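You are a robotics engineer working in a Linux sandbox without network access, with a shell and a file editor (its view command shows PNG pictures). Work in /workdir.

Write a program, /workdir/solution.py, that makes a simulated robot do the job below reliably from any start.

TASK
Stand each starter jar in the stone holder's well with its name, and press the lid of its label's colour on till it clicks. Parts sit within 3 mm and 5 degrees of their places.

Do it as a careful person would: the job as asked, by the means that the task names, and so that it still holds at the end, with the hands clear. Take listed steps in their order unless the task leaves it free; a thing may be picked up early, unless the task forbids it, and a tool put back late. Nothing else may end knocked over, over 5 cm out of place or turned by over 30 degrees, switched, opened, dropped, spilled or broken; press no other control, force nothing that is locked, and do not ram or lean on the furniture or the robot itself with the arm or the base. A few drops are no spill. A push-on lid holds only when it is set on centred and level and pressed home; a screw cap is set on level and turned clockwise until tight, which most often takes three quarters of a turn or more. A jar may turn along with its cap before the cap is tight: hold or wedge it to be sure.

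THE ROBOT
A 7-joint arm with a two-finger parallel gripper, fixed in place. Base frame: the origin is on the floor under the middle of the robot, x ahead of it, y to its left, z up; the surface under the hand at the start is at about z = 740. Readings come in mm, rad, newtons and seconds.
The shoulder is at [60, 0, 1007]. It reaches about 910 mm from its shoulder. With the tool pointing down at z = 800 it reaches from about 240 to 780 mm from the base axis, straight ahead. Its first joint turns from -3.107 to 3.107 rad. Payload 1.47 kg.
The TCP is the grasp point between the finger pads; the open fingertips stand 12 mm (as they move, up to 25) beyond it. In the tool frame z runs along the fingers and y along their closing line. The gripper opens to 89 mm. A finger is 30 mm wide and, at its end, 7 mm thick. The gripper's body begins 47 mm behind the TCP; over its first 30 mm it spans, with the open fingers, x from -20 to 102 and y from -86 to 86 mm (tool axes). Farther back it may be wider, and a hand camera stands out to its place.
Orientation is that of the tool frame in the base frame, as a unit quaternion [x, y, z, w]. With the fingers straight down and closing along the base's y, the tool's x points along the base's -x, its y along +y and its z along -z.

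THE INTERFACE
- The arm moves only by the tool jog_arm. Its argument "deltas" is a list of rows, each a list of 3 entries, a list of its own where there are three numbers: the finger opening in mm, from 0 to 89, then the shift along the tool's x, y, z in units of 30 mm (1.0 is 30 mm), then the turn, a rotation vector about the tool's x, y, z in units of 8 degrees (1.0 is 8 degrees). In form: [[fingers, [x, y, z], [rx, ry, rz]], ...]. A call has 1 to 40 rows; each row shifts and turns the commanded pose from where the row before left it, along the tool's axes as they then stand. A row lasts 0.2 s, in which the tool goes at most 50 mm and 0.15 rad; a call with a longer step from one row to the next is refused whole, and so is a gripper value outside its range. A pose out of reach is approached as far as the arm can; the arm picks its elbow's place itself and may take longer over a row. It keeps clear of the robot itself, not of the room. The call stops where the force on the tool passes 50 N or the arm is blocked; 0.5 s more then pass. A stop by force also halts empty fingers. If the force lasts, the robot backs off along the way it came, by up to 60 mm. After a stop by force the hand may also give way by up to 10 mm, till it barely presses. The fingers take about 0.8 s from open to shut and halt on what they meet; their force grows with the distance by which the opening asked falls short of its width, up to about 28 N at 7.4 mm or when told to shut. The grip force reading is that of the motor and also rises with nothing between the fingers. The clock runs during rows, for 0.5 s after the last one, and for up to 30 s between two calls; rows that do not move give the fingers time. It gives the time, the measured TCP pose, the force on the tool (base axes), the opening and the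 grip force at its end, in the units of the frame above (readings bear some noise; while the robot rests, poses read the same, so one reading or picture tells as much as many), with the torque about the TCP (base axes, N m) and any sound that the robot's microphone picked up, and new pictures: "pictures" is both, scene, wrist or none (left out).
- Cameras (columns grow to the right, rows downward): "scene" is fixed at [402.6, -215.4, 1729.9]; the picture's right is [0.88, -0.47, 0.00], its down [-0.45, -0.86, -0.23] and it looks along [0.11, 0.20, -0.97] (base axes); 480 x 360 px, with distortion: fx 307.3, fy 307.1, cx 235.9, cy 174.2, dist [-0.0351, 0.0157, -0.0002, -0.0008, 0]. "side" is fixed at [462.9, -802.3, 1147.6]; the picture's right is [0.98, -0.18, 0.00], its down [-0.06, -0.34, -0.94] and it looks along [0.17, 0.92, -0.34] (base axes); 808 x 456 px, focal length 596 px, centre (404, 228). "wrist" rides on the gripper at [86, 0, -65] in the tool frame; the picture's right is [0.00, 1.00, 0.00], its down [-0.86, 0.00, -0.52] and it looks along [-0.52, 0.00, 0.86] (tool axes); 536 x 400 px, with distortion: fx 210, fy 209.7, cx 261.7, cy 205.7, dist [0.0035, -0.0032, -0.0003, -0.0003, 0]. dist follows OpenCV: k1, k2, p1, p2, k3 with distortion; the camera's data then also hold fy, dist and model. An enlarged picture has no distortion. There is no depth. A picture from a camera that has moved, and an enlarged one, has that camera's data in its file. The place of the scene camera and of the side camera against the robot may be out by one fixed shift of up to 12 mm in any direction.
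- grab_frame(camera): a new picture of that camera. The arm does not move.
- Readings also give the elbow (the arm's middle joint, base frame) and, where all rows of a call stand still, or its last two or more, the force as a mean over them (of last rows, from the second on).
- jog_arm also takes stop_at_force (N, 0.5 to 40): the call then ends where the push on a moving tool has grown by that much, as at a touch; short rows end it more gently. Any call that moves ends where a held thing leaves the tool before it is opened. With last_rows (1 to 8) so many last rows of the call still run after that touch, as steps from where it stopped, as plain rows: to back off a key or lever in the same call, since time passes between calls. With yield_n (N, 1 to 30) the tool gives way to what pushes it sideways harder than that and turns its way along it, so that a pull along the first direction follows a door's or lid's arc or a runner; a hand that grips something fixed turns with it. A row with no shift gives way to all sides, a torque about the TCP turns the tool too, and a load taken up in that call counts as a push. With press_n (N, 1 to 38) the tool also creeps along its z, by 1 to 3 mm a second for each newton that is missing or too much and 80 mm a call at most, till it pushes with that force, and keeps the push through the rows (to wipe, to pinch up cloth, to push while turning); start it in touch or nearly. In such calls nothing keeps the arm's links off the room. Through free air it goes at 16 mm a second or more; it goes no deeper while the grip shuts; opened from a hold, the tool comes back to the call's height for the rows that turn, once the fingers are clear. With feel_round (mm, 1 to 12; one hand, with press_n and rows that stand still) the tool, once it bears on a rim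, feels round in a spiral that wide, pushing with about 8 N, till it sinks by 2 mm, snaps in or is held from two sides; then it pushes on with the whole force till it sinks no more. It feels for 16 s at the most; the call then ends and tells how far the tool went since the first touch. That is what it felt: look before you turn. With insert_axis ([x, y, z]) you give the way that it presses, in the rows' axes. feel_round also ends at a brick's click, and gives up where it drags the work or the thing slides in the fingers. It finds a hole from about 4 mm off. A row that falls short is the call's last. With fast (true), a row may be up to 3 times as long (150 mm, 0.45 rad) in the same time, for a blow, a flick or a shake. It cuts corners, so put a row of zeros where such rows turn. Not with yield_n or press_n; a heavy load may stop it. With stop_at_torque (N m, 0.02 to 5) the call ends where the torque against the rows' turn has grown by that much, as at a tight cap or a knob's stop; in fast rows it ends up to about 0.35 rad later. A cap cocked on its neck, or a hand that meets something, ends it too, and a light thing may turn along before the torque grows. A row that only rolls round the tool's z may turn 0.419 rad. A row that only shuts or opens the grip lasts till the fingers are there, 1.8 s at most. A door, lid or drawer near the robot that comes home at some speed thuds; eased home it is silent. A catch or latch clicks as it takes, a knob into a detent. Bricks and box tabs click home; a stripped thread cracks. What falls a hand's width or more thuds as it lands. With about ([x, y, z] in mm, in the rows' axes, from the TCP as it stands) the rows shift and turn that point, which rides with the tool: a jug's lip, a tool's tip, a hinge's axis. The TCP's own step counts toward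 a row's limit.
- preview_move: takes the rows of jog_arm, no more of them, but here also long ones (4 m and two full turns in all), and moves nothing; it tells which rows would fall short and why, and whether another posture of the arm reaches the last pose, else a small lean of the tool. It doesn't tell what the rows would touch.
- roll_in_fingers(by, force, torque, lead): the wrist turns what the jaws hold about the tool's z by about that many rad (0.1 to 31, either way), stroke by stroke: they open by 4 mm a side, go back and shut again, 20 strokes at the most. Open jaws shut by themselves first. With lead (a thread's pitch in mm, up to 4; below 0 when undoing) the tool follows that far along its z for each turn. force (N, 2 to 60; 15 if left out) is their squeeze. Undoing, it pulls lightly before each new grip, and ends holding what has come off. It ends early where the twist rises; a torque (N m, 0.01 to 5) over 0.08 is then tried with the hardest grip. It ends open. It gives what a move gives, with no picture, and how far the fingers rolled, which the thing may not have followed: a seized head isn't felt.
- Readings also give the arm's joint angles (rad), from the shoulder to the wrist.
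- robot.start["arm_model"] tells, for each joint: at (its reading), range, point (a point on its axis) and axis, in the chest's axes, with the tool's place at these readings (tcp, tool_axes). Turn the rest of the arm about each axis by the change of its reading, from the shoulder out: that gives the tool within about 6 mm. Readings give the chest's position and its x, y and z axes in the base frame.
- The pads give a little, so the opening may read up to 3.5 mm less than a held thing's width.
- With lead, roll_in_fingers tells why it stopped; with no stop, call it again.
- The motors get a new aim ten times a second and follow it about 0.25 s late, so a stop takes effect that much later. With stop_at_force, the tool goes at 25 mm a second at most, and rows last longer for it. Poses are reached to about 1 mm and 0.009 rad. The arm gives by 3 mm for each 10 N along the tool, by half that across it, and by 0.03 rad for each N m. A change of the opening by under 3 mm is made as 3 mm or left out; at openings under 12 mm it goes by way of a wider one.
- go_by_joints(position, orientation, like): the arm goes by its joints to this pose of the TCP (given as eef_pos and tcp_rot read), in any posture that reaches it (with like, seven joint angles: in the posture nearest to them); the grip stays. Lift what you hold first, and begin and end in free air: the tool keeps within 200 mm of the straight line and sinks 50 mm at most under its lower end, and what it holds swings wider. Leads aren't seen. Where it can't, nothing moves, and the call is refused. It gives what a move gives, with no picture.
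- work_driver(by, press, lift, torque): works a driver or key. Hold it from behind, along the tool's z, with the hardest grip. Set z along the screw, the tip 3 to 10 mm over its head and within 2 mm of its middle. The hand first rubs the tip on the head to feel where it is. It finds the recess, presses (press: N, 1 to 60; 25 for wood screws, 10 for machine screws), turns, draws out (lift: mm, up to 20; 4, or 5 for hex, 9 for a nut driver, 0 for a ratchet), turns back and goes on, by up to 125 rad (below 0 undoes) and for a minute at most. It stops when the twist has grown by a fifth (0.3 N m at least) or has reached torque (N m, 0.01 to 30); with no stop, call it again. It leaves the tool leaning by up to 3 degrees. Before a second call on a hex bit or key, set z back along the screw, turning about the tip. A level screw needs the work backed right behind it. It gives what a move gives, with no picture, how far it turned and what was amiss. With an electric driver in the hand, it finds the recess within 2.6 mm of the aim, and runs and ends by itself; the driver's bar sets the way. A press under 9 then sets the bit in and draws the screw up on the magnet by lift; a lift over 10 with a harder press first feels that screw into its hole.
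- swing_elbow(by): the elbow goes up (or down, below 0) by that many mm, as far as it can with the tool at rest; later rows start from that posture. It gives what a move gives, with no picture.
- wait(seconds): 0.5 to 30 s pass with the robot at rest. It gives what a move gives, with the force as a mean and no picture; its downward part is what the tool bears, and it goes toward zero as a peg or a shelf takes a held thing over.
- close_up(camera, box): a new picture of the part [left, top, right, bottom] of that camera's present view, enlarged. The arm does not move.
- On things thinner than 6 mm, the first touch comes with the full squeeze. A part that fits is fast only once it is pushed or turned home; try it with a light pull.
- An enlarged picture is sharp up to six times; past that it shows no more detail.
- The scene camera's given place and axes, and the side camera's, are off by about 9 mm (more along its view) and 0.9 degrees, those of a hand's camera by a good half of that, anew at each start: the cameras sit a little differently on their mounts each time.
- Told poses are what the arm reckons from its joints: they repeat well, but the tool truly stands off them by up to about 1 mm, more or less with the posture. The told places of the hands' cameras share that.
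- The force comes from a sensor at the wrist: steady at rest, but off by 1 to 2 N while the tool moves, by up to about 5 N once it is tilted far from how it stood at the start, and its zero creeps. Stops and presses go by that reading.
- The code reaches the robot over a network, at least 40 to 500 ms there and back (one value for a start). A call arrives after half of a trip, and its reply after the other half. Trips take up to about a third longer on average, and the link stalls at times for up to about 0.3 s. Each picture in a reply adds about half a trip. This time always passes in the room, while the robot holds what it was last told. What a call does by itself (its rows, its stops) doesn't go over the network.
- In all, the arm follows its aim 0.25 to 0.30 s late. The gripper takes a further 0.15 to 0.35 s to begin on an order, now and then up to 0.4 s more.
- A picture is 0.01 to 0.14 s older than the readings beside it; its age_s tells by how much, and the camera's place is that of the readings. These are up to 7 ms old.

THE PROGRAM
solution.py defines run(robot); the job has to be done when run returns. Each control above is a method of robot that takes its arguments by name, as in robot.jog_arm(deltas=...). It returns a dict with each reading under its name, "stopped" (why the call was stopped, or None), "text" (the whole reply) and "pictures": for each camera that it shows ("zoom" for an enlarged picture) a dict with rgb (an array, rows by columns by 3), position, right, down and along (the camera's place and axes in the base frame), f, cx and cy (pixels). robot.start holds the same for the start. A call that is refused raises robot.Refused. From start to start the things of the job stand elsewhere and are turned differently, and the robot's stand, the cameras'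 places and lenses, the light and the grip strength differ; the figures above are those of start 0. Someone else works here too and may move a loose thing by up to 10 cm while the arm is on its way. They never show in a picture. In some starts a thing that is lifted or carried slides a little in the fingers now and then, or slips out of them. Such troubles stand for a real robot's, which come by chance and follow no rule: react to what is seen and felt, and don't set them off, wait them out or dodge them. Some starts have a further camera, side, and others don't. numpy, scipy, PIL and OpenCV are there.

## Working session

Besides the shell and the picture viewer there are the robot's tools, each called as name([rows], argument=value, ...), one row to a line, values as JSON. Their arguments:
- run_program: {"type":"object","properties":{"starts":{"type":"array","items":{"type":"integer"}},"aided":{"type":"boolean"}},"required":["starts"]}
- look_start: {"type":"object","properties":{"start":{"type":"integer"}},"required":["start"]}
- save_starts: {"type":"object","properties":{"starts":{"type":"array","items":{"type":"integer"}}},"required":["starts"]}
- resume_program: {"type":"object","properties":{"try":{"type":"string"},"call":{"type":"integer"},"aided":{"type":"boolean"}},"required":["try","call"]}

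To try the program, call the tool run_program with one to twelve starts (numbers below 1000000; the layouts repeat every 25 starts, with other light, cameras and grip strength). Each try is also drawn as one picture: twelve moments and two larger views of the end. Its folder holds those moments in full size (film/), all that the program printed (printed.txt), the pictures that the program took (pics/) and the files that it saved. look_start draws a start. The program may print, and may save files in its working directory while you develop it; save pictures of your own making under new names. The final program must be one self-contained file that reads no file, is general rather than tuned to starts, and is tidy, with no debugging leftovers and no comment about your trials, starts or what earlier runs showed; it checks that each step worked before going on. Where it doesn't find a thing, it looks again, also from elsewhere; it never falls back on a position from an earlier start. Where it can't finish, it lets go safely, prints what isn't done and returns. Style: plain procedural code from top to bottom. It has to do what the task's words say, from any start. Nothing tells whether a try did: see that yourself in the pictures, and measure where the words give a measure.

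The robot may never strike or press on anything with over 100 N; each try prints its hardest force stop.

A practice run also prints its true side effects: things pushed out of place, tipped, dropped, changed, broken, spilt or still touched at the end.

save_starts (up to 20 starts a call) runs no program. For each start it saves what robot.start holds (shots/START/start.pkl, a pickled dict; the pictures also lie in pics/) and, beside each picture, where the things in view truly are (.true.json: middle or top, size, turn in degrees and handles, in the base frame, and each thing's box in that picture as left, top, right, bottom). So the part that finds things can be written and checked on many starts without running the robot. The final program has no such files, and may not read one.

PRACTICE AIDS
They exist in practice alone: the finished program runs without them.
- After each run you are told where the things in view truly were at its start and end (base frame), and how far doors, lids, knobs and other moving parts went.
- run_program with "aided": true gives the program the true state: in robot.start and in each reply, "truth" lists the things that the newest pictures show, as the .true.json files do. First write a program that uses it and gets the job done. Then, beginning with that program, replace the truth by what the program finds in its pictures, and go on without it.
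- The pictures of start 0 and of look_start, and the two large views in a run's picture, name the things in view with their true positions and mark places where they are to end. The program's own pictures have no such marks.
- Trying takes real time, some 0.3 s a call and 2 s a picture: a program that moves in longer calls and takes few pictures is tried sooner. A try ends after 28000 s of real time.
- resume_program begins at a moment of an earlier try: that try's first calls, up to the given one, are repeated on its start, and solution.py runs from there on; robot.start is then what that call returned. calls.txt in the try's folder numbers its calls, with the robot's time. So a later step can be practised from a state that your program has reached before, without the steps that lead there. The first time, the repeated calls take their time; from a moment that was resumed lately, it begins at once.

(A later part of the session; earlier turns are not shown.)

```bash
cd /workdir && cat src/b_see.py
```

```text
# ---------------------------------------------------------------- pictures

def make_view(picture, mount):
    """A wrist picture with its calibrated camera, its colour masks and its edge tones."""
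    view = SimpleNamespace(picture=picture, size=np.array(picture["rgb"].shape[1::-1]))
    view.told_origin = np.array(picture["position"], float)
    view.told_axes = np.column_stack([picture["right"], picture["down"], picture["along"]])
    view.tool = view.told_axes @ CAMERA_AXES.T
    view.tcp = view.told_origin - view.tool @ CAMERA_PLACE
    set_mount(view, mount)

    image = cv2.GaussianBlur(picture["rgb"].astype(np.float32), (0, 0), 0.7)
    hue, strength, value = cv2.split(cv2.cvtColor(image / 255, cv2.COLOR_RGB2HSV))
    lit = value > 0.14
    view.masks = {
        "red": lit & ((hue < 13) | (hue > 340)) & (strength > 0.33),
        "yellow": lit & (hue > 36) & (hue < 62) & (strength > 0.55),
        "green": lit & (hue > 85) & (hue < 170) & (strength > 0.2),
        "blue": lit & (hue > 198) & (hue < 240) & (strength > 0.28),
        "pale": (value > 0.35) & (strength < 0.24),
        "wood": lit & (hue > 14) & (hue < 36) & (strength > 0.27),
        "dark": value < 0.22,
    }
    r, g, b = cv2.split(image)
    view.tones = {"red": r + b - 2 * g, "yellow": 1.5 * g - b - 0.5 * r, "green": 2 * g - r - b,
                  "blue": b - r, "bright": (r + g + b) / 2, "dim": -(r + g + b) / 3}
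    return view


def set_mount(view, mount):
    view.origin = view.told_origin + view.told_axes @ mount[:3]
    view.axes = view.told_axes @ Rotation.from_rotvec(mount[3:]).as_matrix()


def project(view, points):
    picture = view.picture
    local = (points - view.origin) @ view.axes
    flat = local[..., :2] / np.maximum(local[..., 2:], 1.0)
    if "dist" in picture:
        square = np.minimum((flat ** 2).sum(-1, keepdims=True), 3.0)
        flat = flat * (1 + picture["dist"][0] * square + picture["dist"][1] * square ** 2)
    focal = [picture["f"], picture.get("fy", picture["f"])]
    return flat * focal + [picture["cx"] - 0.5, picture["cy"] - 0.5]


def at_height(view, pixel, z):
    """Where the ray through a pixel meets the height z, or None if it looks too flat."""
    picture = view.picture
    flat = (np.asarray(pixel) + 0.5 - [picture["cx"], picture["cy"]]) / picture["f"]
    ray = unit(view.axes @ np.r_[flat, 1.0])
    return view.origin + ray * (z - view.origin[2]) / ray[2] if ray[2] < -0.25 else None


def sample(view, mask, points):
    """The mask's values at these points in space; 0 outside of the picture."""
    pixels = np.rint(project(view, points)).astype(int)
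    inside = ((pixels >= 0) & (pixels < view.size)).all(-1)
    pixels = np.clip(pixels, 0, view.size - 1)
    return mask[pixels[..., 1], pixels[..., 0]] * inside.astype(np.float32)


def blob_places(view, mask, z):
    """The middles of the mask's blobs, taken to lie at the height z."""
    joined = cv2.morphologyEx(mask.astype(np.uint8), cv2.MORPH_CLOSE, np.ones((3, 3), np.uint8))
    _, _, stats, middles = cv2.connectedComponentsWithStats(joined)
    areas = stats[1:, cv2.CC_STAT_AREA]
    largest = [i for i in np.argsort(-areas)[:25] if areas[i] >= 6]
    places = [at_height(view, middles[1 + i], z) for i in largest]
    return [place for place in places if place is not None]


def blank(view, mask, points):
    """Clears the part of the mask that these points span."""
    hull = cv2.convexHull(np.clip(project(view, points), -5000, 5000).astype(np.int32))
    cv2.fillConvexPoly(mask, hull, 0)


# ---------------------------------------------------------------- fitting outlines to edges

def find_edges(view, points, outward, tone, reach):
    """Searches across a curve in space for the steepest fall of a tone.

    Returns the edge pixels, their normals scaled to mm per pixel, and which of them count.
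    """
    pixels = project(view, points)
    along = unit(np.gradient(pixels, axis=0))
    normals = np.column_stack([-along[:, 1], along[:, 0]])
    normals *= np.sign((normals * (project(view, points + outward) - pixels)).sum(1))[:, None]
    scale = view.picture["f"] / np.linalg.norm(points.mean(0) - view.origin)
    steps = np.arange(-1, 1.001, 0.5 / np.ceil(max(2.5, reach * scale))) * np.ceil(max(2.5, reach * scale))
    lines = pixels[:, None] + steps[:, None] * normals[:, None]
    profile = map_coordinates(view.tones[tone], [lines[..., 1], lines[..., 0]], order=1, cval=np.nan)
    fall = np.nan_to_num(profile[:, :-2] - profile[:, 2:])
    peak, rows = np.clip(fall.argmax(1), 1, fall.shape[1] - 2), np.arange(len(pixels))
    before, top, after = (fall[rows, peak + k] for k in (-1, 0, 1))
    fine = np.clip(0.5 * (before - after) / np.minimum(before - 2 * top + after, -1e-6), -1, 1)
    edges = pixels + normals * (steps[peak + 1] + 0.5 * fine)[:, None]
    return edges, normals / scale, top > 3.0


def fit_outline(views, outline, guess, spread, reaches):
    """Fits the values that outline(view, values) turns into curves to the edges in the views.

    spread tells how far each value may be from its guess; reaches are the ever narrower search
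    widths. Returns the values and, for each curve, the share of it that lies on an edge.
    """
    values, spread = np.array(guess, float), np.array(spread, float)
    for reach in reaches:
        found = [[find_edges(view, *curve, reach) for curve in outline(view, values)] for view in views]
        counts = np.concatenate([good for curves in found for _, _, good in curves])

        def misses(trial):
            return np.concatenate([
                ((project(view, curve[0]) - edges) * normals).sum(1)
                for view, curves in zip(views, found)
                for curve, (edges, normals, _) in zip(outline(view, trial), curves)])

        now = misses(values)
        slopes = np.column_stack([(misses(values + 1e-3 * step) - now) * 1e3 for step in np.diag(spread)])
        change, soft = np.zeros(len(values)), max(0.25, reach / 4)
        for _ in range(6):
            weights = counts / (1 + ((now + slopes @ change) / soft) ** 2) / (3 * soft) ** 2
            change = -np.linalg.solve(slopes.T @ (weights[:, None] * slopes) + np.eye(len(values)),
                                      slopes.T @ (weights * now) + (values - guess) / spread)
        values = values + change * spread
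    close = counts & (np.abs(misses(values)) < 0.6)
    ends = np.cumsum([len(good) for curves in found for _, _, good in curves])
    return values, np.array([part.mean() for part in np.split(close, ends[:-1])])


# ---------------------------------------------------------------- the holder and the leaflet

def on_holder(holder, local):
    """Points of the holder's top, given from its middle. A holder is (x, y, top, yaw)."""
    return holder[:3] + np.asarray(local, float) @ turned(holder[3]).T


def slot_x(slot):
    return (slot - 1.5) * WELL_PITCH


def well_top(job, colour):
    return on_holder(job.holder, [slot_x(job.slots.index(colour)), WELL_OFFSET, 0.0])


def holder_corners(holder):
    return on_holder(holder, np.array(list(itertools.product((-0.5, 0.5), (-0.5, 0.5), (-1, 0)))) * HOLDER_SIZE)


def holder_outline(holder, slots, colours, wells):
    """The edges of these colours' labels, and perhaps of their wells."""
    curves, axes = [], turned(holder[3])
    run = np.linspace(-0.8, 0.8, 9)[:, None]
    ring = np.array([level(angle) for angle in np.linspace(0, 2 * np.pi, 29, endpoint=False)])
    for colour in colours:
        x = slot_x(slots.index(colour))
        for side in np.array([[1, 0], [-1, 0], [0, 1], [0, -1]]):
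            flat = (side + run * side[::-1]) * LABEL_HALF + [x, LABEL_OFFSET]
            local = np.column_stack([flat, np.full(len(flat), LABEL_RISE)])
            curves.append((on_holder(holder, local), axes[:, :2] @ side, colour))
        if wells:
            curves.append((on_holder(holder, ring * WELL_RADIUS + [x, WELL_OFFSET, 0]), ring @ axes.T, "dim"))
    return curves


def spot_holder(views, top):
    """Looks for four coloured labels in a row on pale stone. Returns the holder and their order."""
    patch = np.array([[x, y, 0] for x in (-26, -13, 0, 13, 26) for y in (-8, 8)])
    labels = np.array([patch + [slot_x(slot), LABEL_OFFSET, 0] for slot in range(4)])
    stone = np.array([[slot_x(gap - 0.5), y, 0] for gap in range(5) for y in (-37, -12, 12, 40)])
    best = (0.5, None, None)
    for view in views:
        places = [(colour, place) for colour in COLOURS for place in blob_places(view, view.masks[colour], top)]
        for (colour, first), (other, second) in itertools.permutations(places, 2):
            apart = np.linalg.norm(second - first) / WELL_PITCH
            gaps = int(round(apart))
            if colour == other or gaps not in (2, 3) or abs(apart / gaps - 1) > 0.07:
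                continue
            yaw = np.arctan2(*(second - first)[1::-1])
            for slot in range(4 - gaps):
                middle = (first + second) / 2 - turned(yaw) @ [slot_x(slot + gaps / 2), LABEL_OFFSET, 0]
                holder = np.r_[middle, yaw]
                cover = np.array([sample(view, view.masks[c], on_holder(holder, labels)).mean(1) for c in COLOURS])
                slots = [COLOURS[i] for i in cover.argmax(0)]
                score = cover.max(0).mean() * sample(view, view.masks["pale"], on_holder(holder, stone)).mean()
                if len(set(slots)) == 4 and score > best[0]:
                    best = (score, holder, slots)
    return best[1:]


def calibrate(job, views):
    """Fits the camera's mount and the holder together. Returns the share of edges that agree."""
    def outline(view, values, wells):
        set_mount(view, values[:6])
        return holder_outline(values[6:], job.slots, COLOURS, wells)

    spread = [6, 6, 6, 0.01, 0.01, 0.01, 20, 20, 8, 0.1]
    values, _ = fit_outline(views, lambda view, trial: outline(view, trial, False),
                            np.r_[job.mount, job.holder], spread, (11, 8, 5, 3))
    values, shares = fit_outline(views, lambda view, trial: outline(view, trial, True), values, spread, (2, 1.2))
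    job.mount, job.holder, job.table = values[:6], values[6:], values[8] - HOLDER_SIZE[2]
    for view in views:
        set_mount(view, job.mount)
    return shares.mean()


def measure_holder(job, view):
    """The holder as this view shows it, or None if it isn't where it was."""
    holder, shares = fit_outline([view], lambda _, trial: holder_outline(trial, job.slots, COLOURS, True),
                                 job.holder, [2, 2, 0.3, 0.006], (4, 2, 1.2))
    sides, wells = shares.reshape(4, 5)[:, :4], shares.reshape(4, 5)[:, 4]
    return holder if sides.sum() / 4 + wells.sum() > 0.8 else None


def on_leaflet(leaflets, table, across, up):
    """Points on the faces of leaflets (x, y, yaw), which are given by the middles of their feet."""
    x, y, yaw = (np.asarray(leaflets)[..., k, None] for k in range(3))
    back = up * np.sin(LEAFLET_LEAN)
    return np.stack([x + back * np.cos(yaw) - across * np.sin(yaw), y + back * np.sin(yaw) + across * np.cos(yaw),
                     table + up * np.cos(LEAFLET_LEAN) + 0 * x], axis=-1)


def leaflet_corners(job):
    length = LEAFLET_HEIGHT / np.cos(LEAFLET_LEAN)
    return on_leaflet(job.leaflet, job.table, np.array([-0.5, 0.5, 0.5, -0.5]) * LEAFLET_WIDTH,
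                      np.array([0, 0, length, length]))


def spot_leaflet(job, views):
    """Finds the leaning leaflet by its pale border against the table; None if there is none."""
    def border(inset):
        half, rise = LEAFLET_WIDTH / 2 - inset, np.array([25.0, 60.0, 95.0, 130.0])
        across = np.r_[np.linspace(-190, 190, 12), np.full(4, -half), np.full(4, half)]
        return across, np.r_[np.full(12, inset), rise, rise]

    pale = [view.masks["pale"].astype(np.uint8) for view in views]
    for view, mask in zip(views, pale):
        blank(view, mask, holder_corners(job.holder))
    ranges = (np.arange(600, 1050, 16.0), np.arange(-500, 501, 24.0), np.radians(np.arange(-45, 46, 5.0)))
    for inset, step in ((14, 5.0), (7, 2.0), (4, 1.0)):
        trials = np.stack(np.meshgrid(*ranges), -1).reshape(-1, 3)
        inner, outer = (on_leaflet(trials, job.table, *border(side * inset)) for side in (1, -1))
        scores = sum((sample(view, mask, inner) * sample(view, view.masks["wood"], outer)).mean(1)
                     for view, mask in zip(views, pale))
        best = trials[scores >= 0.98 * scores.max()].mean(0) if inset < 14 else trials[scores.argmax()]
        near = np.arange(-5, 6) * step
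        ranges = (best[0] + near, best[1] + 1.5 * near, best[2] + near / 250)
    return best if scores.max() > 0.5 else None


# ---------------------------------------------------------------- jars and lids

def on_round(view, bases, axes, spots):
    """Points (height, radius, angle from the side that faces the camera) of round things."""
    bases, axes = np.asarray(bases)[..., None, :], np.asarray(axes)[..., None, :]
    toward = view.origin - bases
    front = unit(toward - (toward * axes).sum(-1, keepdims=True) * axes)
    height, radius, angle = (spots[:, k, None] for k in range(3))
    return bases + height * axes + radius * (np.cos(angle) * front + np.sin(angle) * np.cross(axes, front))


def arc(height, radius, start, end, count):
    return np.column_stack([np.full(count, height), np.full(count, radius), np.radians(np.linspace(start, end, count))])


def likeness(view, mask, kind, bases, axes):
    """How well a colour mask fits a jar's band or a lid at each of these poses; 1 at best."""
    if kind == "lid":
        inside = np.vstack([arc(15, 24.5, 90, 270, 9), arc(15, 14, 0, 300, 6), arc(2.5, 25.5, -80, 80, 7)])
        outside = [arc(16, 31.5, 90, 270, 11), arc(0, 31.5, -80, 80, 9)]
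    else:
        inside = np.vstack([arc(height, 27.2, -55, 55, 11) for height in (29.5, 36, 42)])
        outside = [arc(BAND_LOW - 5, 28.5, -50, 50, 9), arc(BAND_HIGH + 5, 26, -50, 50, 9),
                   arc(DOUGH_HEIGHT, 14, 0, 300, 6)]
    shares = [sample(view, mask, on_round(view, bases, axes, spots)).mean(-1) for spots in [inside] + outside]
    return shares[0] - sum(shares[1:]) / 2


def round_outline(view, kind, colour, base, axis, dough, facing):
    """The edges of a lid, or of a jar's band and dough; facing is half the angle of the visible side."""
    def curve(spots, step, tone):
        points = on_round(view, base, axis, spots)
        return points, on_round(view, base, axis, spots + step) - points, tone

    if kind == "lid":
        return [curve(arc(15.5, 27.2, facing + 8, 352 - facing, 48), [0, 1, 0], colour),
                curve(arc(0.5, 27.4, 5 - facing, facing - 5, 32), [0, 1, 0], colour)]
    curves = [curve(arc(dough, DOUGH_RADIUS, 0, 352, 44), [0, 1, 0], "bright")]
    if facing > 40:
        curves += [curve(arc(BAND_LOW, RADIUS["jar"], 8 - facing, facing - 8, 36), [-1, 0, 0], colour),
                   curve(arc(BAND_HIGH, RADIUS["jar"], 8 - facing, facing - 8, 36), [1, 0, 0], colour)]
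    return curves


def measure(view, thing, frame, spread):
    """Fits a jar or lid to the view, from its known pose. Returns whether the edges agree.

    spread tells how far it may have shifted along and tipped about the frame's axes.
    """
    toward = view.origin - thing.base
    aside = np.linalg.norm(np.cross(toward, thing.axis))
    facing = max(10.0, np.degrees(np.arccos(min(1.0, RADIUS[thing.kind] / max(aside, 1.0)))))
    middle = thing.base + thing.axis * HEIGHT[thing.kind] / 2

    def placed(values):
        axis = Rotation.from_rotvec(frame @ values[3:6]).apply(thing.axis)
        return middle + frame @ values[:3] - axis * HEIGHT[thing.kind] / 2, axis, thing.dough + values[6]

    values, shares = fit_outline(
        [view], lambda _, trial: round_outline(view, thing.kind, thing.colour, *placed(trial), facing),
        np.zeros(7), np.r_[spread, thing.dough_doubt], (4, 2.5, 1.5, 0.9))
    thing.fit = shares
    if shares.mean() < 0.45:
        return False
    thing.base, thing.axis, thing.dough = placed(values)
    return True


def loose_mask(job, view, colour):
    """Where the view shows this colour apart from the holder's label and the leaflet."""
    mask = view.masks[colour].astype(np.uint8)
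    corners = np.array([[-1, -1], [-1, 1], [1, 1], [1, -1]]) * (LABEL_HALF + 2)
    corners = corners + [slot_x(job.slots.index(colour)), LABEL_OFFSET]
    blank(view, mask, on_holder(job.holder, np.column_stack([corners, np.zeros(4)])))
    if job.leaflet is not None:
        blank(view, mask, leaflet_corners(job))
    return mask


def ground(job, points):
    """The height of what lies under these points: the holder's top or the table."""
    local = (points - job.holder[:3]) @ turned(job.holder[3])
    return np.where((np.abs(local[..., :2]) < HOLDER_SIZE[:2] / 2).all(-1), job.holder[2], job.table)


def spot_upright(job, views, thing):
    """Looks for the thing standing anywhere in the views. Returns its likeness and its base."""
    masks = [loose_mask(job, view, thing.colour) for view in views]
    other = job.things["lid" if thing.kind == "jar" else "jar", thing.colour]
    if thing.kind == "jar" and other.base is not None:
        for view, mask in zip(views, masks):
            hull = np.vstack([arc(0, 31, 0, 340, 18), arc(17, 31, 0, 340, 18)])
            blank(view, mask, on_round(view, other.base, other.axis, hull))
    steps = np.arange(-32, 33, 2.0) if thing.kind == "jar" else np.arange(-12, 13, 1.5)
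    grid = np.array([[x, y, 0] for x in steps for y in steps])
    best = (0.0, None)
    for view, mask in zip(views, masks):
        for place in blob_places(view, mask, job.table + (36 if thing.kind == "jar" else 11))[:8]:
            if np.linalg.norm(place - SHOULDER) > 1000:
                continue
            bases = place + grid
            bases[:, 2] = ground(job, bases)
            scores = likeness(view, mask, thing.kind, bases, UP)
            base = bases[scores >= scores.max() - 0.03].mean(0)
            each = sorted(likeness(v, m, thing.kind, base, UP) for v, m in zip(views, masks))
            score = (3 * scores.max() + each[-2:][0]) / 4
            if score > best[0]:
                best = (score, base)
    return best
```

```bash
cd /workdir && cat src/z_dev.py && cat build.sh ed.py && ls runs && wc runs/008_start0/dev.txt
```

```text
# ================= development logging (not part of the final program)
import pickle as _pk, sys as _sys, traceback as _tb
np.set_printoptions(precision=1, suppress=True, linewidth=200)
_LOG = open('dev.txt', 'w'); _J = {}; _REC = []
def _p(*a):
    print(*a, file=_LOG, flush=True)
class _Proxy:
    def __init__(s, r): s._r = r; s.start = r.start; s.n = 0; s.truth = {}; s.Refused = r.Refused; s.pic=0
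    def __getattr__(s, name):
        f = getattr(s._r, name)
        def call(**k):
            s.n += 1
            r = f(**k)
            for t in r.get('truth') or []: s.truth[t['name']] = t
            if 'eef_pos' in r:
                extra = [l for l in r['text'].split('\n') if l.split(':')[0] not in ('t','eef_pos','tcp_rot','ft_force','mean force','ft_torque','opening','grasp_force','joint angles','elbow','chest position','chest axes',"joints allow a turn about the tool's z of")]
                opts = {a: b for a, b in k.items() if a in ('stop_at_force', 'press_n', 'feel_round')}
                _p(f"#{s.n} t{r['t']} {name[:3]}{len(k.get('deltas', []))} {opts or ''} p{r['eef_pos']} F{r.get('mean force') or r['ft_force']} w{r['opening']} q{np.round(r['joint angles'], 1)}", ' | '.join(extra)[:170])
            return r
        return call
def _tname(t): return t.colour + ' lid' if t.kind == 'lid' else GRAINS[t.colour] + ' starter jar'
_measure = measure
def measure(view, thing, frame, spread):
    before = (thing.base.copy(), thing.axis.copy(), thing.dough)
    ok = _measure(view, thing, frame, spread)
    tr = _J['r'].truth.get(_tname(thing))
    e = f"err{thing.base + thing.axis * HEIGHT[thing.kind] / 2 - tr['centre']} ttilt{tr['tilt']}" if tr else ''
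    _p(f"   #{_J['r'].n} meas {title(thing)} {ok} {np.round(thing.fit * 100).astype(int)} base{thing.base} hand{(thing.base - view.tcp) @ view.tool} tilt{np.degrees(thing.axis[:2])} d{thing.dough:.1f} {e}")
    _REC.append(dict(n=_J['r'].n, pic=view.picture, mount=_J['job'].mount.copy(), kind=thing.kind, colour=thing.colour, before=before, after=(thing.base.copy(), thing.axis.copy(), thing.dough), ok=ok, frame=frame, spread=spread, doubt=thing.dough_doubt, truth=tr))
    return ok
def _wrap(name, show):
    f = globals()[name]
    def g(*a, **k):
        if isinstance(a[0], SimpleNamespace) and hasattr(a[0], 'robot'): _J['job'] = a[0]
        r = f(*a, **k); _p('   ' + name, show(a, r)); return r
    globals()[name] = g
_deg = np.array([1, 1, 1, 57.3, 57.3])
_wrap('calibrate', lambda a, r: f"{r:.2f} {a[0].mount * [1, 1, 1, 1e3, 1e3, 1e3]} {a[0].holder * [1, 1, 1, 57.3]}")
_wrap('spot_upright', lambda a, r: f"{title(a[2])} {r[0]:.2f} {r[1]}")
_wrap('spot_leaflet', lambda a, r: None if r is None else r * [1, 1, 57.3])
_wrap('choose_grasp', lambda a, r: f"{title(a[1])} {r[0] * _deg} {r[1:]}")
_wrap('measure_holder', lambda a, r: None if r is None else (r - a[0].holder) * [1, 1, 1, 57.3])
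_wrap('line_up', lambda a, r: r)
_print = print
def print(*a, **k):
    if 'file' not in k: _p('>>>>', *a)
    _print(*a, **k)
_run = run
def run(robot):
    _J['r'] = _Proxy(robot)
    try: _run(_J['r'])
    except Exception:
        _p(_tb.format_exc()); raise
    finally:
        for e in _REC: e['pic'] = {k: (cv2.imencode('.png', v)[1] if k == 'rgb' else v) for k, v in e['pic'].items()}
        _pk.dump(_REC, open('rec.pkl', 'wb'))
cd /workdir; cat src/a_head.py src/b_see.py src/c_move.py src/d_task.py > solution.py; [ "$1" = final ] || cat src/z_dev.py $2 >> solution.py; python3 -m py_compile solution.py
def sub(f,a,b):
    p='/workdir/src/'+f; s=open(p).read()
    assert s.count(a)==1,(f,s.count(a),a[:60])
    open(p,'w').write(s.replace(a,b))
def func(f,name,new):
    import re
    p='/workdir/src/'+f; s=open(p).read()
    m=re.search(r'^def '+name+r'\(.*?(?=^\S|\Z)',s[:],re.S|re.M)
    i=s.index('def '+name+'('); rest=re.search(r'\n\n\n(?=\S)|\Z',s[i:])
    j=i+rest.start()
    tail=s[j:]
    if not new.strip(): tail=tail.lstrip('\n')
    open(p,'w').write(s[:i]+new.strip('\n')+(tail if tail or not new.strip() else '\n'))
003_start0
004_start0
004_start6
005_start0
006_start10
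006_start3
007_start0
008_start0
  355  6879 39951 runs/008_start0/dev.txt
```

```bash
cd /workdir && grep -n -i -E "click|press|>>>>|stop_at" runs/008_start0/dev.txt | cut -c1-330 | head -70
```

```text
26:#21 t44.2 jog13 {'stop_at_force': 5} p[410.4, -240.5, 797.9] F[0.0, 0.0, 0.4] w78.0 q[-0.7  0.2  0.1  2.4 -0.   0.6  0. ] 
37:#30 t61.3 jog9 {'stop_at_force': 4} p[698.2, 183.4, 810.2] F[-0.2, 0.2, -1.0] w53.6 q[ 0.   0.9  0.4  1.2 -0.3  1.1  0.2] stopped in row 9: the force on the tool changed by as much as was asked; the commanded pose now lies on the row's line, as far along as the tool got
45:#36 t76.1 jog13 {'stop_at_force': 5} p[620.4, -335.0, 797.5] F[0.1, 0.2, 0.4] w78.0 q[-0.6  0.8  0.1  1.3 -0.1  1.   0. ] 
56:#45 t92.3 jog9 {'stop_at_force': 4} p[706.6, 103.4, 810.4] F[0.0, 0.2, -1.6] w53.6 q[-0.   0.8  0.2  1.3 -0.2  1.   1. ] stopped in row 9: the force on the tool changed by as much as was asked; the commanded pose now lies on the row's line, as far along as the tool got
64:#51 t106.5 jog13 {'stop_at_force': 5} p[671.2, 353.0, 798.0] F[0.0, 0.1, 0.3] w78.0 q[ 0.3  1.   0.5  1.1 -0.4  1.   0.2] 
75:#60 t122.2 jog9 {'stop_at_force': 4} p[717.3, 22.3, 810.8] F[-0.3, 0.2, -0.2] w53.6 q[-0.1  0.8  0.2  1.4 -0.2  0.9  0.8] stopped in row 9: the force on the tool changed by as much as was asked; the commanded pose now lies on the row's line, as far along as the tool got
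86:#69 t131.2 jog9 {'stop_at_force': 4} p[716.5, 21.5, 810.8] F[-0.6, 0.4, 0.2] w53.6 q[-0.1  0.8  0.2  1.4 -0.2  0.9  0.8] stopped in row 9: the force on the tool changed by as much as was asked; the commanded pose now lies on the row's line, as far along as the tool got
97:#78 t139.9 jog9 {'stop_at_force': 4} p[716.3, 22.3, 810.8] F[-0.1, 0.2, -1.7] w53.6 q[-0.1  0.8  0.2  1.4 -0.2  0.9  0.8] stopped in row 9: the force on the tool changed by as much as was asked; the commanded pose now lies on the row's line, as far along as the tool got
104:#83 t146.1 jog9 {'stop_at_force': 4} p[717.0, 22.2, 810.9] F[0.1, 0.2, -0.1] w53.6 q[-0.1  0.8  0.2  1.4 -0.2  0.9  0.8] stopped in row 8: the force on the tool changed by as much as was asked; the commanded pose now lies on the row's line, as far along as the tool got
115:#92 t155.0 jog9 {'stop_at_force': 4} p[716.4, 22.2, 810.5] F[-0.3, 0.3, -1.6] w53.6 q[-0.1  0.8  0.1  1.4 -0.2  0.9  0.8] stopped in row 9: the force on the tool changed by as much as was asked; the commanded pose now lies on the row's line, as far along as the tool got
117:>>>> Trying again: the spelt jar does not go into its well.
121:#97 t164.9 jog8 {'stop_at_force': 3} p[472.9, 29.5, 798.8] F[-0.2, 0.5, -1.6] w53.6 q[-0.1  0.1  0.2  2.5 -0.   0.4  0. ] stopped in row 5: the force on the tool changed by as much as was asked; the commanded pose now lies on the row's line, as far along as the tool got
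129:#103 t175.0 jog13 {'stop_at_force': 5} p[474.2, 29.1, 799.1] F[-0.2, 0.4, 0.4] w78.0 q[-0.1  0.1  0.2  2.4 -0.   0.6  0. ] 
148:#120 t194.8 jog9 {'stop_at_force': 4} p[717.5, 21.0, 811.4] F[-0.3, 0.2, 0.3] w53.6 q[-0.   0.8  0.1  1.3 -0.1  1.   0.7] stopped in row 9: the force on the tool changed by as much as was asked; the commanded pose now lies on the row's line, as far along as the tool got
155:#125 t200.7 jog9 {'stop_at_force': 4} p[716.6, 21.6, 811.6] F[-0.3, 0.3, -1.4] w53.6 q[-0.   0.8  0.1  1.3 -0.1  1.   0.7] stopped in row 8: the force on the tool changed by as much as was asked; the commanded pose now lies on the row's line, as far along as the tool got
164:#132 t208.0 jog9 {'stop_at_force': 4} p[716.8, 20.6, 811.5] F[-0.3, 0.1, -1.7] w53.6 q[-0.   0.8  0.1  1.3 -0.1  1.   0.7] stopped in row 9: the force on the tool changed by as much as was asked; the commanded pose now lies on the row's line, as far along as the tool got
171:#137 t214.0 jog9 {'stop_at_force': 4} p[716.2, 21.0, 811.3] F[-0.6, 0.2, -1.3] w53.6 q[-0.   0.8  0.1  1.3 -0.1  1.   0.7] stopped in row 8: the force on the tool changed by as much as was asked; the commanded pose now lies on the row's line, as far along as the tool got
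182:#146 t222.9 jog9 {'stop_at_force': 4} p[716.6, 21.0, 811.6] F[-0.4, 0.3, -1.3] w53.6 q[-0.   0.8  0.1  1.3 -0.1  1.   0.7] stopped in row 8: the force on the tool changed by as much as was asked; the commanded pose now lies on the row's line, as far along as the tool got
184:>>>> Trying again: the spelt jar does not go into its well.
188:#151 t232.8 jog8 {'stop_at_force': 3} p[474.4, 29.1, 799.6] F[-0.5, 0.7, 1.3] w53.6 q[-0.1  0.1  0.1  2.5 -0.   0.5  0. ] stopped in row 5: the force on the tool changed by as much as was asked; the commanded pose now lies on the row's line, as far along as the tool got
196:#157 t242.8 jog13 {'stop_at_force': 5} p[473.4, 29.5, 798.9] F[-0.3, 0.6, 0.5] w78.0 q[-0.1  0.1  0.1  2.4 -0.   0.6  0. ] 
207:#166 t256.8 jog9 {'stop_at_force': 4} p[716.9, 22.3, 811.6] F[-0.1, 0.3, -1.6] w53.6 q[ 0.   0.8  0.   1.3 -0.   1.   0.7] stopped in row 9: the force on the tool changed by as much as was asked; the commanded pose now lies on the row's line, as far along as the tool got
216:#173 t264.4 jog9 {'stop_at_force': 4} p[716.7, 22.0, 811.4] F[-0.5, 0.3, 0.0] w53.6 q[ 0.   0.8  0.   1.3 -0.   1.   0.7] stopped in row 9: the force on the tool changed by as much as was asked; the commanded pose now lies on the row's line, as far along as the tool got
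223:#178 t270.3 jog9 {'stop_at_force': 4} p[717.0, 22.1, 811.6] F[-0.3, 0.5, -0.1] w53.6 q[ 0.   0.8  0.   1.3 -0.   1.   0.7] stopped in row 9: the force on the tool changed by as much as was asked; the commanded pose now lies on the row's line, as far along as the tool got
232:#185 t278.0 jog9 {'stop_at_force': 4} p[716.3, 22.3, 811.4] F[-0.1, 0.2, 0.2] w53.6 q[ 0.   0.8  0.   1.3 -0.   1.   0.7] stopped in row 8: the force on the tool changed by as much as was asked; the commanded pose now lies on the row's line, as far along as the tool got
239:#190 t284.0 jog9 {'stop_at_force': 4} p[717.3, 22.2, 811.5] F[-0.2, 0.2, -1.5] w53.6 q[ 0.   0.8  0.   1.3 -0.   1.   0.7] stopped in row 9: the force on the tool changed by as much as was asked; the commanded pose now lies on the row's line, as far along as the tool got
241:>>>> Trying again: the spelt jar does not go into its well.
245:#195 t293.9 jog8 {'stop_at_force': 3} p[472.5, 29.2, 799.8] F[0.0, 0.2, -1.9] w53.6 q[-0.   0.1  0.1  2.5 -0.   0.5  0. ] stopped in row 5: the force on the tool changed by as much as was asked; the commanded pose now lies on the row's line, as far along as the tool got
253:#201 t305.2 jog13 {'stop_at_force': 5} p[563.5, 105.2, 797.5] F[0.0, 0.4, 0.0] w78.0 q[ 0.1  0.4  0.1  2.1 -0.1  0.7  0.1] 
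264:#210 t318.7 jog9 {'stop_at_force': 4} p[724.1, -60.6, 810.0] F[0.3, 0.5, -1.7] w53.6 q[-0.1  0.9  0.   1.2 -0.   1.   0. ] stopped in row 9: the force on the tool changed by as much as was asked; the commanded pose now lies on the row's line, as far along as the tool got
272:#216 t330.0 jog6 {'stop_at_force': 5} p[391.8, 163.9, 763.2] F[0.2, 0.3, 0.0] w78.0 q[ 0.2  0.1  0.3  2.6 -0.1  0.4  0.1] 
283:#225 t344.2 jog7 {'stop_at_force': 5} p[698.0, 181.6, 847.2] F[0.1, 1.1, 0.4] w54.9 q[ 0.2  0.8  0.2  1.2 -0.1  1.1 -0.8] stopped in row 5: the force on the tool changed by as much as was asked; the commanded pose now lies on the row's line, as far along as the tool got
284:#226 t346.6 jog8 {'press_n': 25} p[699.3, 183.3, 841.9] F[-6.34, -0.13, 17.67] w54.9 q[ 0.2  0.8  0.2  1.2 -0.1  1.1 -0.8] heard: snap
292:#232 t359.4 jog6 {'stop_at_force': 5} p[514.1, 328.9, 763.0] F[0.3, 0.5, 0.0] w77.5 q[ 0.4  0.6  0.2  1.9 -0.2  0.7  0.1] 
303:#241 t374.1 jog7 {'stop_at_force': 5} p[706.7, 103.7, 846.9] F[0.8, 0.4, 1.0] w54.3 q[ 0.2  0.8 -0.1  1.3  0.1  1.1  1. ] stopped in row 5: the force on the tool changed by as much as was asked; the commanded pose now lies on the row's line, as far along as the tool got
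304:#242 t376.5 jog8 {'press_n': 25} p[708.2, 103.8, 845.2] F[-8.29, -1.36, 19.55] w54.3 q[ 0.2  0.8 -0.1  1.3  0.1  1.1  1. ] heard: snap
312:#248 t388.9 jog7 {'stop_at_force': 5} p[561.4, -31.0, 761.7] F[0.2, 0.6, 0.1] w78.5 q[-0.   0.4 -0.   2.1  0.   0.6 -0. ] 
329:#263 t407.6 jog7 {'stop_at_force': 5} p[471.8, 30.5, 833.7] F[-0.1, 0.9, 1.1] w54.9 q[ 0.3  0.  -0.2  2.4  0.   0.7  0.9] stopped in row 7: the force on the tool changed by as much as was asked; the commanded pose now lies on the row's line, as far along as the tool got
330:#264 t410.0 jog8 {'press_n': 25} p[474.0, 30.7, 827.2] F[-6.25, 1.35, 19.08] w54.3 q[ 0.3  0.  -0.2  2.4  0.   0.6  0.9] heard: snap
338:#270 t421.5 jog7 {'stop_at_force': 5} p[594.3, -191.5, 763.1] F[0.0, 0.6, 0.2] w78.0 q[-0.1  0.6 -0.2  1.8  0.2  0.7 -0.1] 
351:#281 t437.3 jog7 {'stop_at_force': 5} p[723.8, -60.4, 846.9] F[-0.2, 0.6, 1.2] w54.3 q[-0.   0.8 -0.1  1.2  0.1  1.1 -0.1] stopped in row 6: the force on the tool changed by as much as was asked; the commanded pose now lies on the row's line, as far along as the tool got
352:#282 t439.7 jog8 {'press_n': 25} p[726.6, -60.7, 845.5] F[-6.45, 1.51, 19.04] w54.3 q[-0.   0.8 -0.1  1.3  0.1  1.1 -0.1] heard: snap
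```

```bash
cd /workdir && sed -n 266,355p runs/008_start0/dev.txt | cut -c1-220 | sed 's/stopped in row \([0-9]*\):.*/STOP \1/'
```

```text
#212 t322.1 jog4  p[724.7, -60.4, 865.2] F[0.1, 0.6, -0.2] w64.0 q[-0.1  0.8  0.   1.2 -0.   1.2  0. ] 
   choose_grasp red lid [392.2 164.5 763.3  26.3   0. ] (78.0, True)
#213 t326.4 jog15  p[391.4, 164.5, 824.1] F[0.5, 0.5, 0.1] w78.5 q[ 0.2 -0.1  0.3  2.6  0.   0.6 -0. ] 
   spot_upright red lid 1.00 [391.6 163.5 738.9]
   #214 meas red lid True [100 100] base[391.9 163.9 739. ] hand[ 0.5  2.1 84.3] tilt[0. 0.] d52.5 err[-1.1 -0.1 -1. ] ttilt0
#215 t328.0 jog2  p[391.8, 163.9, 787.3] F[0.0, 0.5, -0.4] w78.0 q[ 0.2  0.   0.3  2.6 -0.   0.5  0. ] 
#216 t330.0 jog6 {'stop_at_force': 5} p[391.8, 163.9, 763.2] F[0.2, 0.3, 0.0] w78.0 q[ 0.2  0.1  0.3  2.6 -0.1  0.4  0.1] 
   #217 meas red lid True [100 100] base[392.1 164.1 739.1] hand[ 0.4  0.5 24.3] tilt[0. 0.] d52.5 err[-0.9  0.1 -0.9] ttilt0
#218 t332.8 jog2  p[391.9, 163.9, 763.5] F[0.13, 0.48, 0.07] w54.9 q[ 0.2  0.1  0.3  2.6 -0.1  0.4  0.1] 
#219 t333.8 jog1  p[391.7, 162.8, 775.3] F[0.2, 0.6, -0.4] w54.9 q[ 0.2  0.1  0.3  2.6 -0.   0.5  0. ] 
   #220 meas red lid True [ 88 100] base[391.4 163.6 750.8] hand[ 0.1  0.2 24.6] tilt[0.6 0.3] d52.5 err[-1.5 -0.4 -1.2] ttilt0
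#221 t340.6 jog26  p[697.5, 185.5, 872.2] F[0.2, 0.5, -0.2] w54.9 q[ 0.2  0.8  0.2  1.2 -0.1  1.2 -0.8] 
   #222 meas red lid True [100  91] base[697.5 185.8 847.6] hand[-0.1  0.1 24.6] tilt[-0.3 -0.2] d52.5 err[-0.6 -0.2 -1.4] ttilt1
   #222 meas rye jar True [48 64 92] base[697.3 182.2 746.9] hand[ -4.5   1.2 125.3] tilt[0. 0.] d50.7 err[-1.7 -1.8 -5.1] ttilt0
#223 t342.0 jog1  p[697.4, 181.8, 858.1] F[0.2, 0.4, -0.1] w54.9 q[ 0.2  0.8  0.2  1.2 -0.1  1.1 -0.8] 
   #224 meas red lid True [98 94] base[696.8 182.1 832.6] hand[-0.2  0.2 24.8] tilt[-0.3 -0.3] d52.5 err[-1.2 -1.  -1.4] ttilt1
   line_up [0.4 0.1 0. ]
#225 t344.2 jog7 {'stop_at_force': 5} p[698.0, 181.6, 847.2] F[0.1, 1.1, 0.4] w54.9 q[ 0.2  0.8  0.2  1.2 -0.1  1.1 -0.8] STOP 5
#226 t346.6 jog8 {'press_n': 25} p[699.3, 183.3, 841.9] F[-6.34, -0.13, 17.67] w54.9 q[ 0.2  0.8  0.2  1.2 -0.1  1.1 -0.8] heard: snap
#227 t349.1 jog2  p[699.1, 183.2, 842.0] F[-0.01, 0.48, -0.05] w63.7 q[ 0.1  0.8  0.2  1.3 -0.1  1.1 -0.8] 
#228 t350.6 jog4  p[697.6, 182.0, 877.3] F[0.1, 0.5, -0.5] w63.7 q[ 0.2  0.8  0.2  1.2 -0.1  1.2 -0.8] 
   choose_grasp yellow lid [513.9 332.3 763.3  36.2   0. ] (78.0, True)
#229 t354.8 jog15  p[513.9, 331.8, 824.5] F[0.0, 0.2, -0.1] w77.5 q[ 0.4  0.5  0.2  1.8 -0.1  0.8  0.1] 
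   spot_upright yellow lid 0.99 [513.4 328.9 738.9]
   #230 meas yellow lid True [100 100] base[514.3 329.  739. ] hand[-1.1  3.7 85.3] tilt[0. 0.] d52.5 err[-0.7 -0.  -1. ] ttilt0
#231 t357.2 jog2  p[515.1, 328.0, 787.3] F[0.0, 0.6, 0.0] w77.5 q[ 0.4  0.5  0.2  1.9 -0.2  0.8  0.1] 
#232 t359.4 jog6 {'stop_at_force': 5} p[514.1, 328.9, 763.0] F[0.3, 0.5, 0.0] w77.5 q[ 0.4  0.6  0.2  1.9 -0.2  0.7  0.1] 
   #233 meas yellow lid True [100 100] base[514.4 328.9 739.1] hand[ 0.7  0.9 24. ] tilt[0. 0.] d52.5 err[-0.6 -0.1 -0.9] ttilt0
#234 t362.1 jog2  p[514.1, 329.0, 763.3] F[0.06, 0.42, 0.2] w54.3 q[ 0.4  0.6  0.2  1.9 -0.2  0.7  0.1] 
#235 t363.1 jog1  p[513.8, 328.7, 774.1] F[0.1, 0.5, -0.1] w54.3 q[ 0.4  0.6  0.2  1.9 -0.2  0.7  0.1] 
   #236 meas yellow lid True [100 100] base[513.7 329.5 750. ] hand[ 0.3  0.1 24.5] tilt[0.5 0.4] d52.5 err[-1.3 -0.4 -1. ] ttilt0
#237 t370.5 jog28  p[706.6, 103.5, 872.2] F[0.0, 0.7, -0.1] w54.3 q[ 0.2  0.7 -0.1  1.3  0.1  1.1  1. ] 
   #238 meas yellow lid True [94 91] base[706.1 103.8 847.8] hand[ 0.   0.1 24.7] tilt[-0.1  0.2] d52.5 err[-1.9  0.8 -1.2] ttilt1
   #238 meas wheat jar True [39 97 97] base[706.2 104.4 747. ] hand[ -1.3  -0.3 125.4] tilt[ 0. -0.] d54.8 err[-1.8  1.4 -5. ] ttilt0
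#239 t371.9 jog1  p[706.5, 104.1, 858.2] F[0.2, 0.8, -0.1] w54.3 q[ 0.2  0.7 -0.1  1.3  0.1  1.1  1. ] 
   #240 meas yellow lid True [94 94] base[705.9 104.5 833.2] hand[ 0.   0.1 24.6] tilt[-0.   0.2] d52.5 err[-1.1  1.5 -1.8] ttilt1
   line_up [ 0.3 -0.1 -0. ]
#241 t374.1 jog7 {'stop_at_force': 5} p[706.7, 103.7, 846.9] F[0.8, 0.4, 1.0] w54.3 q[ 0.2  0.8 -0.1  1.3  0.1  1.1  1. ] STOP 5
#242 t376.5 jog8 {'press_n': 25} p[708.2, 103.8, 845.2] F[-8.29, -1.36, 19.55] w54.3 q[ 0.2  0.8 -0.1  1.3  0.1  1.1  1. ] heard: snap
#243 t378.9 jog2  p[707.9, 103.7, 845.1] F[0.08, 0.66, 0.11] w64.5 q[ 0.2  0.8 -0.1  1.3  0.1  1.1  1. ] 
#244 t381.3 jog4  p[706.6, 104.1, 881.3] F[-0.1, 0.5, -0.1] w64.5 q[ 0.2  0.7 -0.1  1.3  0.1  1.2  1. ] 
   choose_grasp green lid [563.1 -30.5 763.3  -3.5   0. ] (78.0, True)
#245 t385.1 jog13  p[562.8, -29.8, 824.0] F[-0.1, 0.6, 0.1] w78.5 q[-0.   0.3 -0.1  2.1  0.   0.7 -0. ] 
   spot_upright green lid 1.00 [560.5 -30.9 738.9]
   #246 meas green lid True [100 100] base[562.5 -31.5 739. ] hand[-0.2  2.3 85.2] tilt[0. 0.] d52.5 err[-0.5  0.5 -1. ] ttilt0
#247 t386.7 jog2  p[564.1, -32.0, 788.3] F[-0.1, 0.3, -0.1] w78.5 q[-0.   0.4 -0.1  2.1  0.   0.7 -0. ] 
#248 t388.9 jog7 {'stop_at_force': 5} p[561.4, -31.0, 761.7] F[0.2, 0.6, 0.1] w78.5 q[-0.   0.4 -0.   2.1  0.   0.6 -0. ] 
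   #249 meas green lid True [100 100] base[562.5 -31.6 739.1] hand[ 1.8  0.9 22.8] tilt[0. 0.] d52.5 err[-0.5  0.4 -0.9] ttilt0
#250 t391.6 jog2  p[561.4, -31.1, 762.1] F[0.07, 0.53, 0.14] w54.9 q[-0.   0.4 -0.   2.1  0.   0.6 -0. ] 
#251 t392.6 jog1  p[561.4, -31.0, 774.2] F[0.0, 0.7, 0.0] w54.9 q[-0.   0.4 -0.1  2.1  0.   0.6 -0. ] 
   #252 meas green lid True [ 98 100] base[562.3 -30.7 751. ] hand[ 1.4  0.1 23.4] tilt[ 0.8 -0. ] d52.5 err[-1.6  0.3 -1. ] ttilt0
#253 t397.0 jog16  p[714.8, 23.0, 862.1] F[-0.2, 0.6, -0.2] w54.9 q[ 0.2  0.7 -0.2  1.3  0.1  1.1  0.8] 
   #254 meas green lid True [79 84] base[714.9  22.4 838.6] hand[ 0.9  0.1 23.7] tilt[-0.  -0.1] d52.5 err[-1.1  1.4 -1.4] ttilt1
   #254 meas spelt jar True [ 16 100  69] base[472.2  29.8 739. ] hand[-168.1  175.7  120.8] tilt[0. 0.] d58.0 err[-1.8  0.8 -1. ] ttilt0
#255 t400.9 jog13  p[472.7, 31.1, 849.5] F[0.1, 0.5, -0.3] w54.9 q[ 0.3 -0.  -0.2  2.4 -0.   0.7  0.9] 
   #256 meas green lid True [100 100] base[473.2  30.7 826. ] hand[ 1.   0.1 23.6] tilt[-0. -0.] d52.5 err[-0.8  0.7 -1. ] ttilt1
#257 t402.3 jog1  p[471.5, 30.6, 848.4] F[0.3, 0.6, -0.3] w54.9 q[ 0.3 -0.  -0.2  2.4 -0.   0.7  0.9] 
   #258 meas green lid True [100 100] base[471.5  30.3 825. ] hand[ 1.   0.1 23.5] tilt[-0. -0.] d52.5 err[-1.5  1.3 -1. ] ttilt1
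#259 t403.7 jog1  p[472.3, 30.1, 848.4] F[0.0, 0.8, -0.2] w54.9 q[ 0.3 -0.  -0.2  2.4 -0.   0.7  0.9] 
   #260 meas green lid True [100 100] base[472.8  29.7 824.8] hand[ 1.   0.1 23.6] tilt[ 0.  -0.1] d52.5 err[-1.2  0.7 -1.2] ttilt1
#261 t405.1 jog1  p[471.5, 30.3, 848.1] F[0.0, 0.8, -0.2] w54.9 q[ 0.3 -0.  -0.2  2.4 -0.   0.7  0.9] 
   #262 meas green lid True [100 100] base[471.9  29.9 824.8] hand[ 0.9  0.2 23.6] tilt[0.3 0.3] d52.5 err[-1.1  1.  -1.2] ttilt1
   line_up [ 0.3 -0.1  0. ]
#263 t407.6 jog7 {'stop_at_force': 5} p[471.8, 30.5, 833.7] F[-0.1, 0.9, 1.1] w54.9 q[ 0.3  0.  -0.2  2.4  0.   0.7  0.9] STOP 7
#264 t410.0 jog8 {'press_n': 25} p[474.0, 30.7, 827.2] F[-6.25, 1.35, 19.08] w54.3 q[ 0.3  0.  -0.2  2.4  0.   0.6  0.9] heard: snap
#265 t412.4 jog2  p[473.0, 30.8, 827.2] F[0.02, 0.67, 0.08] w64.5 q[ 0.3  0.  -0.2  2.4  0.   0.6  0.9] 
#266 t414.0 jog4  p[472.2, 29.8, 870.9] F[-0.1, 0.6, -0.1] w64.5 q[ 0.3 -0.1 -0.2  2.4 -0.   0.8  0.9] 
   choose_grasp blue lid [ 596.7 -189.7  763.3  -19.5    0. ] (78.0, True)
#267 t417.7 jog13  p[596.3, -190.2, 821.9] F[-0.1, 0.4, 0.2] w78.0 q[-0.1  0.5 -0.2  1.8  0.2  0.9 -0.1] 
   spot_upright blue lid 1.00 [ 593.8 -190.8  738.9]
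   #268 meas blue lid True [100 100] base[ 594.8 -191.5  739.2] hand[ 0.   2.  83.1] tilt[ 0. -0.] d52.5 err[-1.2  0.5 -0.8] ttilt0
#269 t419.4 jog2  p[595.9, -191.5, 788.2] F[-0.1, 0.3, 0.0] w78.5 q[-0.1  0.6 -0.2  1.8  0.2  0.8 -0.1] 
#270 t421.5 jog7 {'stop_at_force': 5} p[594.3, -191.5, 763.1] F[0.0, 0.6, 0.2] w78.0 q[-0.1  0.6 -0.2  1.8  0.2  0.7 -0.1] 
   #271 meas blue lid True [100  97] base[ 594.9 -191.4  739.2] hand[ 1.2  0.1 23.9] tilt[ 0. -0.] d52.5 err[-1.1  0.6 -0.8] ttilt0
#272 t424.5 jog2  p[594.0, -191.3, 763.5] F[-0.08, 0.58, 0.16] w54.3 q[-0.1  0.6 -0.2  1.8  0.2  0.7 -0.1] 
#273 t425.6 jog1  p[593.7, -191.1, 775.2] F[0.0, 0.5, 0.0] w54.3 q[-0.1  0.6 -0.2  1.8  0.2  0.7 -0.1] 
   #274 meas blue lid True [100 100] base[ 594.1 -191.1  750.9] hand[ 0.9  0.2 24.7] tilt[1.2 0.1] d52.5 err[-1.7  0.9 -1.1] ttilt1
#275 t432.1 jog24  p[723.3, -60.5, 872.5] F[0.2, 0.4, -0.1] w54.3 q[-0.   0.8 -0.1  1.2  0.1  1.1 -0.1] 
   #276 meas blue lid True [98 88] base[724.  -60.1 847.9] hand[ 0.6  0.1 24.8] tilt[-0.2  0.2] d52.5 err[-2.  -0.  -1.1] ttilt1
   #276 meas barley jar True [57 94 97] base[723.9 -60.1 747. ] hand[ -1.7   0.  125.7] tilt[-0.  0.] d50.7 err[-2.1 -0.1 -5. ] ttilt0
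#277 t433.5 jog1  p[723.6, -59.7, 858.7] F[0.0, 1.1, 0.5] w54.3 q[-0.   0.8 -0.1  1.2  0.1  1.1 -0.1] 
   #278 meas blue lid True [98 94] base[723.9 -59.4 832.3] hand[ 0.7  0.1 24.8] tilt[-0.4 -0.3] d52.5 err[-2.1  0.6 -1.7] ttilt1
#279 t434.9 jog1  p[722.8, -60.9, 858.4] F[0.2, 0.4, -0.3] w54.3 q[-0.   0.8 -0.1  1.2  0.1  1.1 -0.1] 
   #280 meas blue lid True [98 97] base[723.7 -60.1 833.5] hand[ 0.8  0.1 24.7] tilt[-0.4  0.2] d52.5 err[-1.4  0.9 -1.5] ttilt1
   line_up [ 0.2  0.1 -0. ]
#281 t437.3 jog7 {'stop_at_force': 5} p[723.8, -60.4, 846.9] F[-0.2, 0.6, 1.2] w54.3 q[-0.   0.8 -0.1  1.2  0.1  1.1 -0.1] STOP 6
#282 t439.7 jog8 {'press_n': 25} p[726.6, -60.7, 845.5] F[-6.45, 1.51, 19.04] w54.3 q[-0.   0.8 -0.1  1.3  0.1  1.1 -0.1] heard: snap
#283 t442.2 jog2  p[726.5, -60.7, 845.5] F[-0.22, 0.54, 0.24] w63.7 q[-0.   0.8 -0.1  1.3  0.1  1.1 -0.1] 
#284 t443.8 jog4  p[723.3, -60.4, 881.0] F[-0.2, 0.5, -0.1] w63.7 q[-0.   0.8 -0.1  1.2  0.1  1.2 -0. ] 
#285 t447.9 jog13  p[480.8, -0.2, 1038.1] F[-0.3, 0.6, -0.2] w63.7 q[ 0.1 -0.3 -0.1  2.2 -0.   1.1  0. ] 
```

```bash
cd /workdir && ls runs/008_start0 && cat runs/008_start0/printed.txt | head -30; sed -n 222,230p runs/008_start0/calls.txt | cut -c1-400
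```

```text
calls.txt
dev.txt
film
film.png
pics
printed.txt
rec.pkl
solution.py
Trying again: the spelt jar does not go into its well.
Trying again: the spelt jar does not go into its well.
Trying again: the spelt jar does not go into its well.
222 340.9 s close_up
223 342.0 s jog_arm
224 342.3 s close_up
225 344.2 s jog_arm
226 346.6 s jog_arm
227 349.1 s jog_arm
228 350.6 s jog_arm
229 354.8 s jog_arm
230 355.1 s close_up
```

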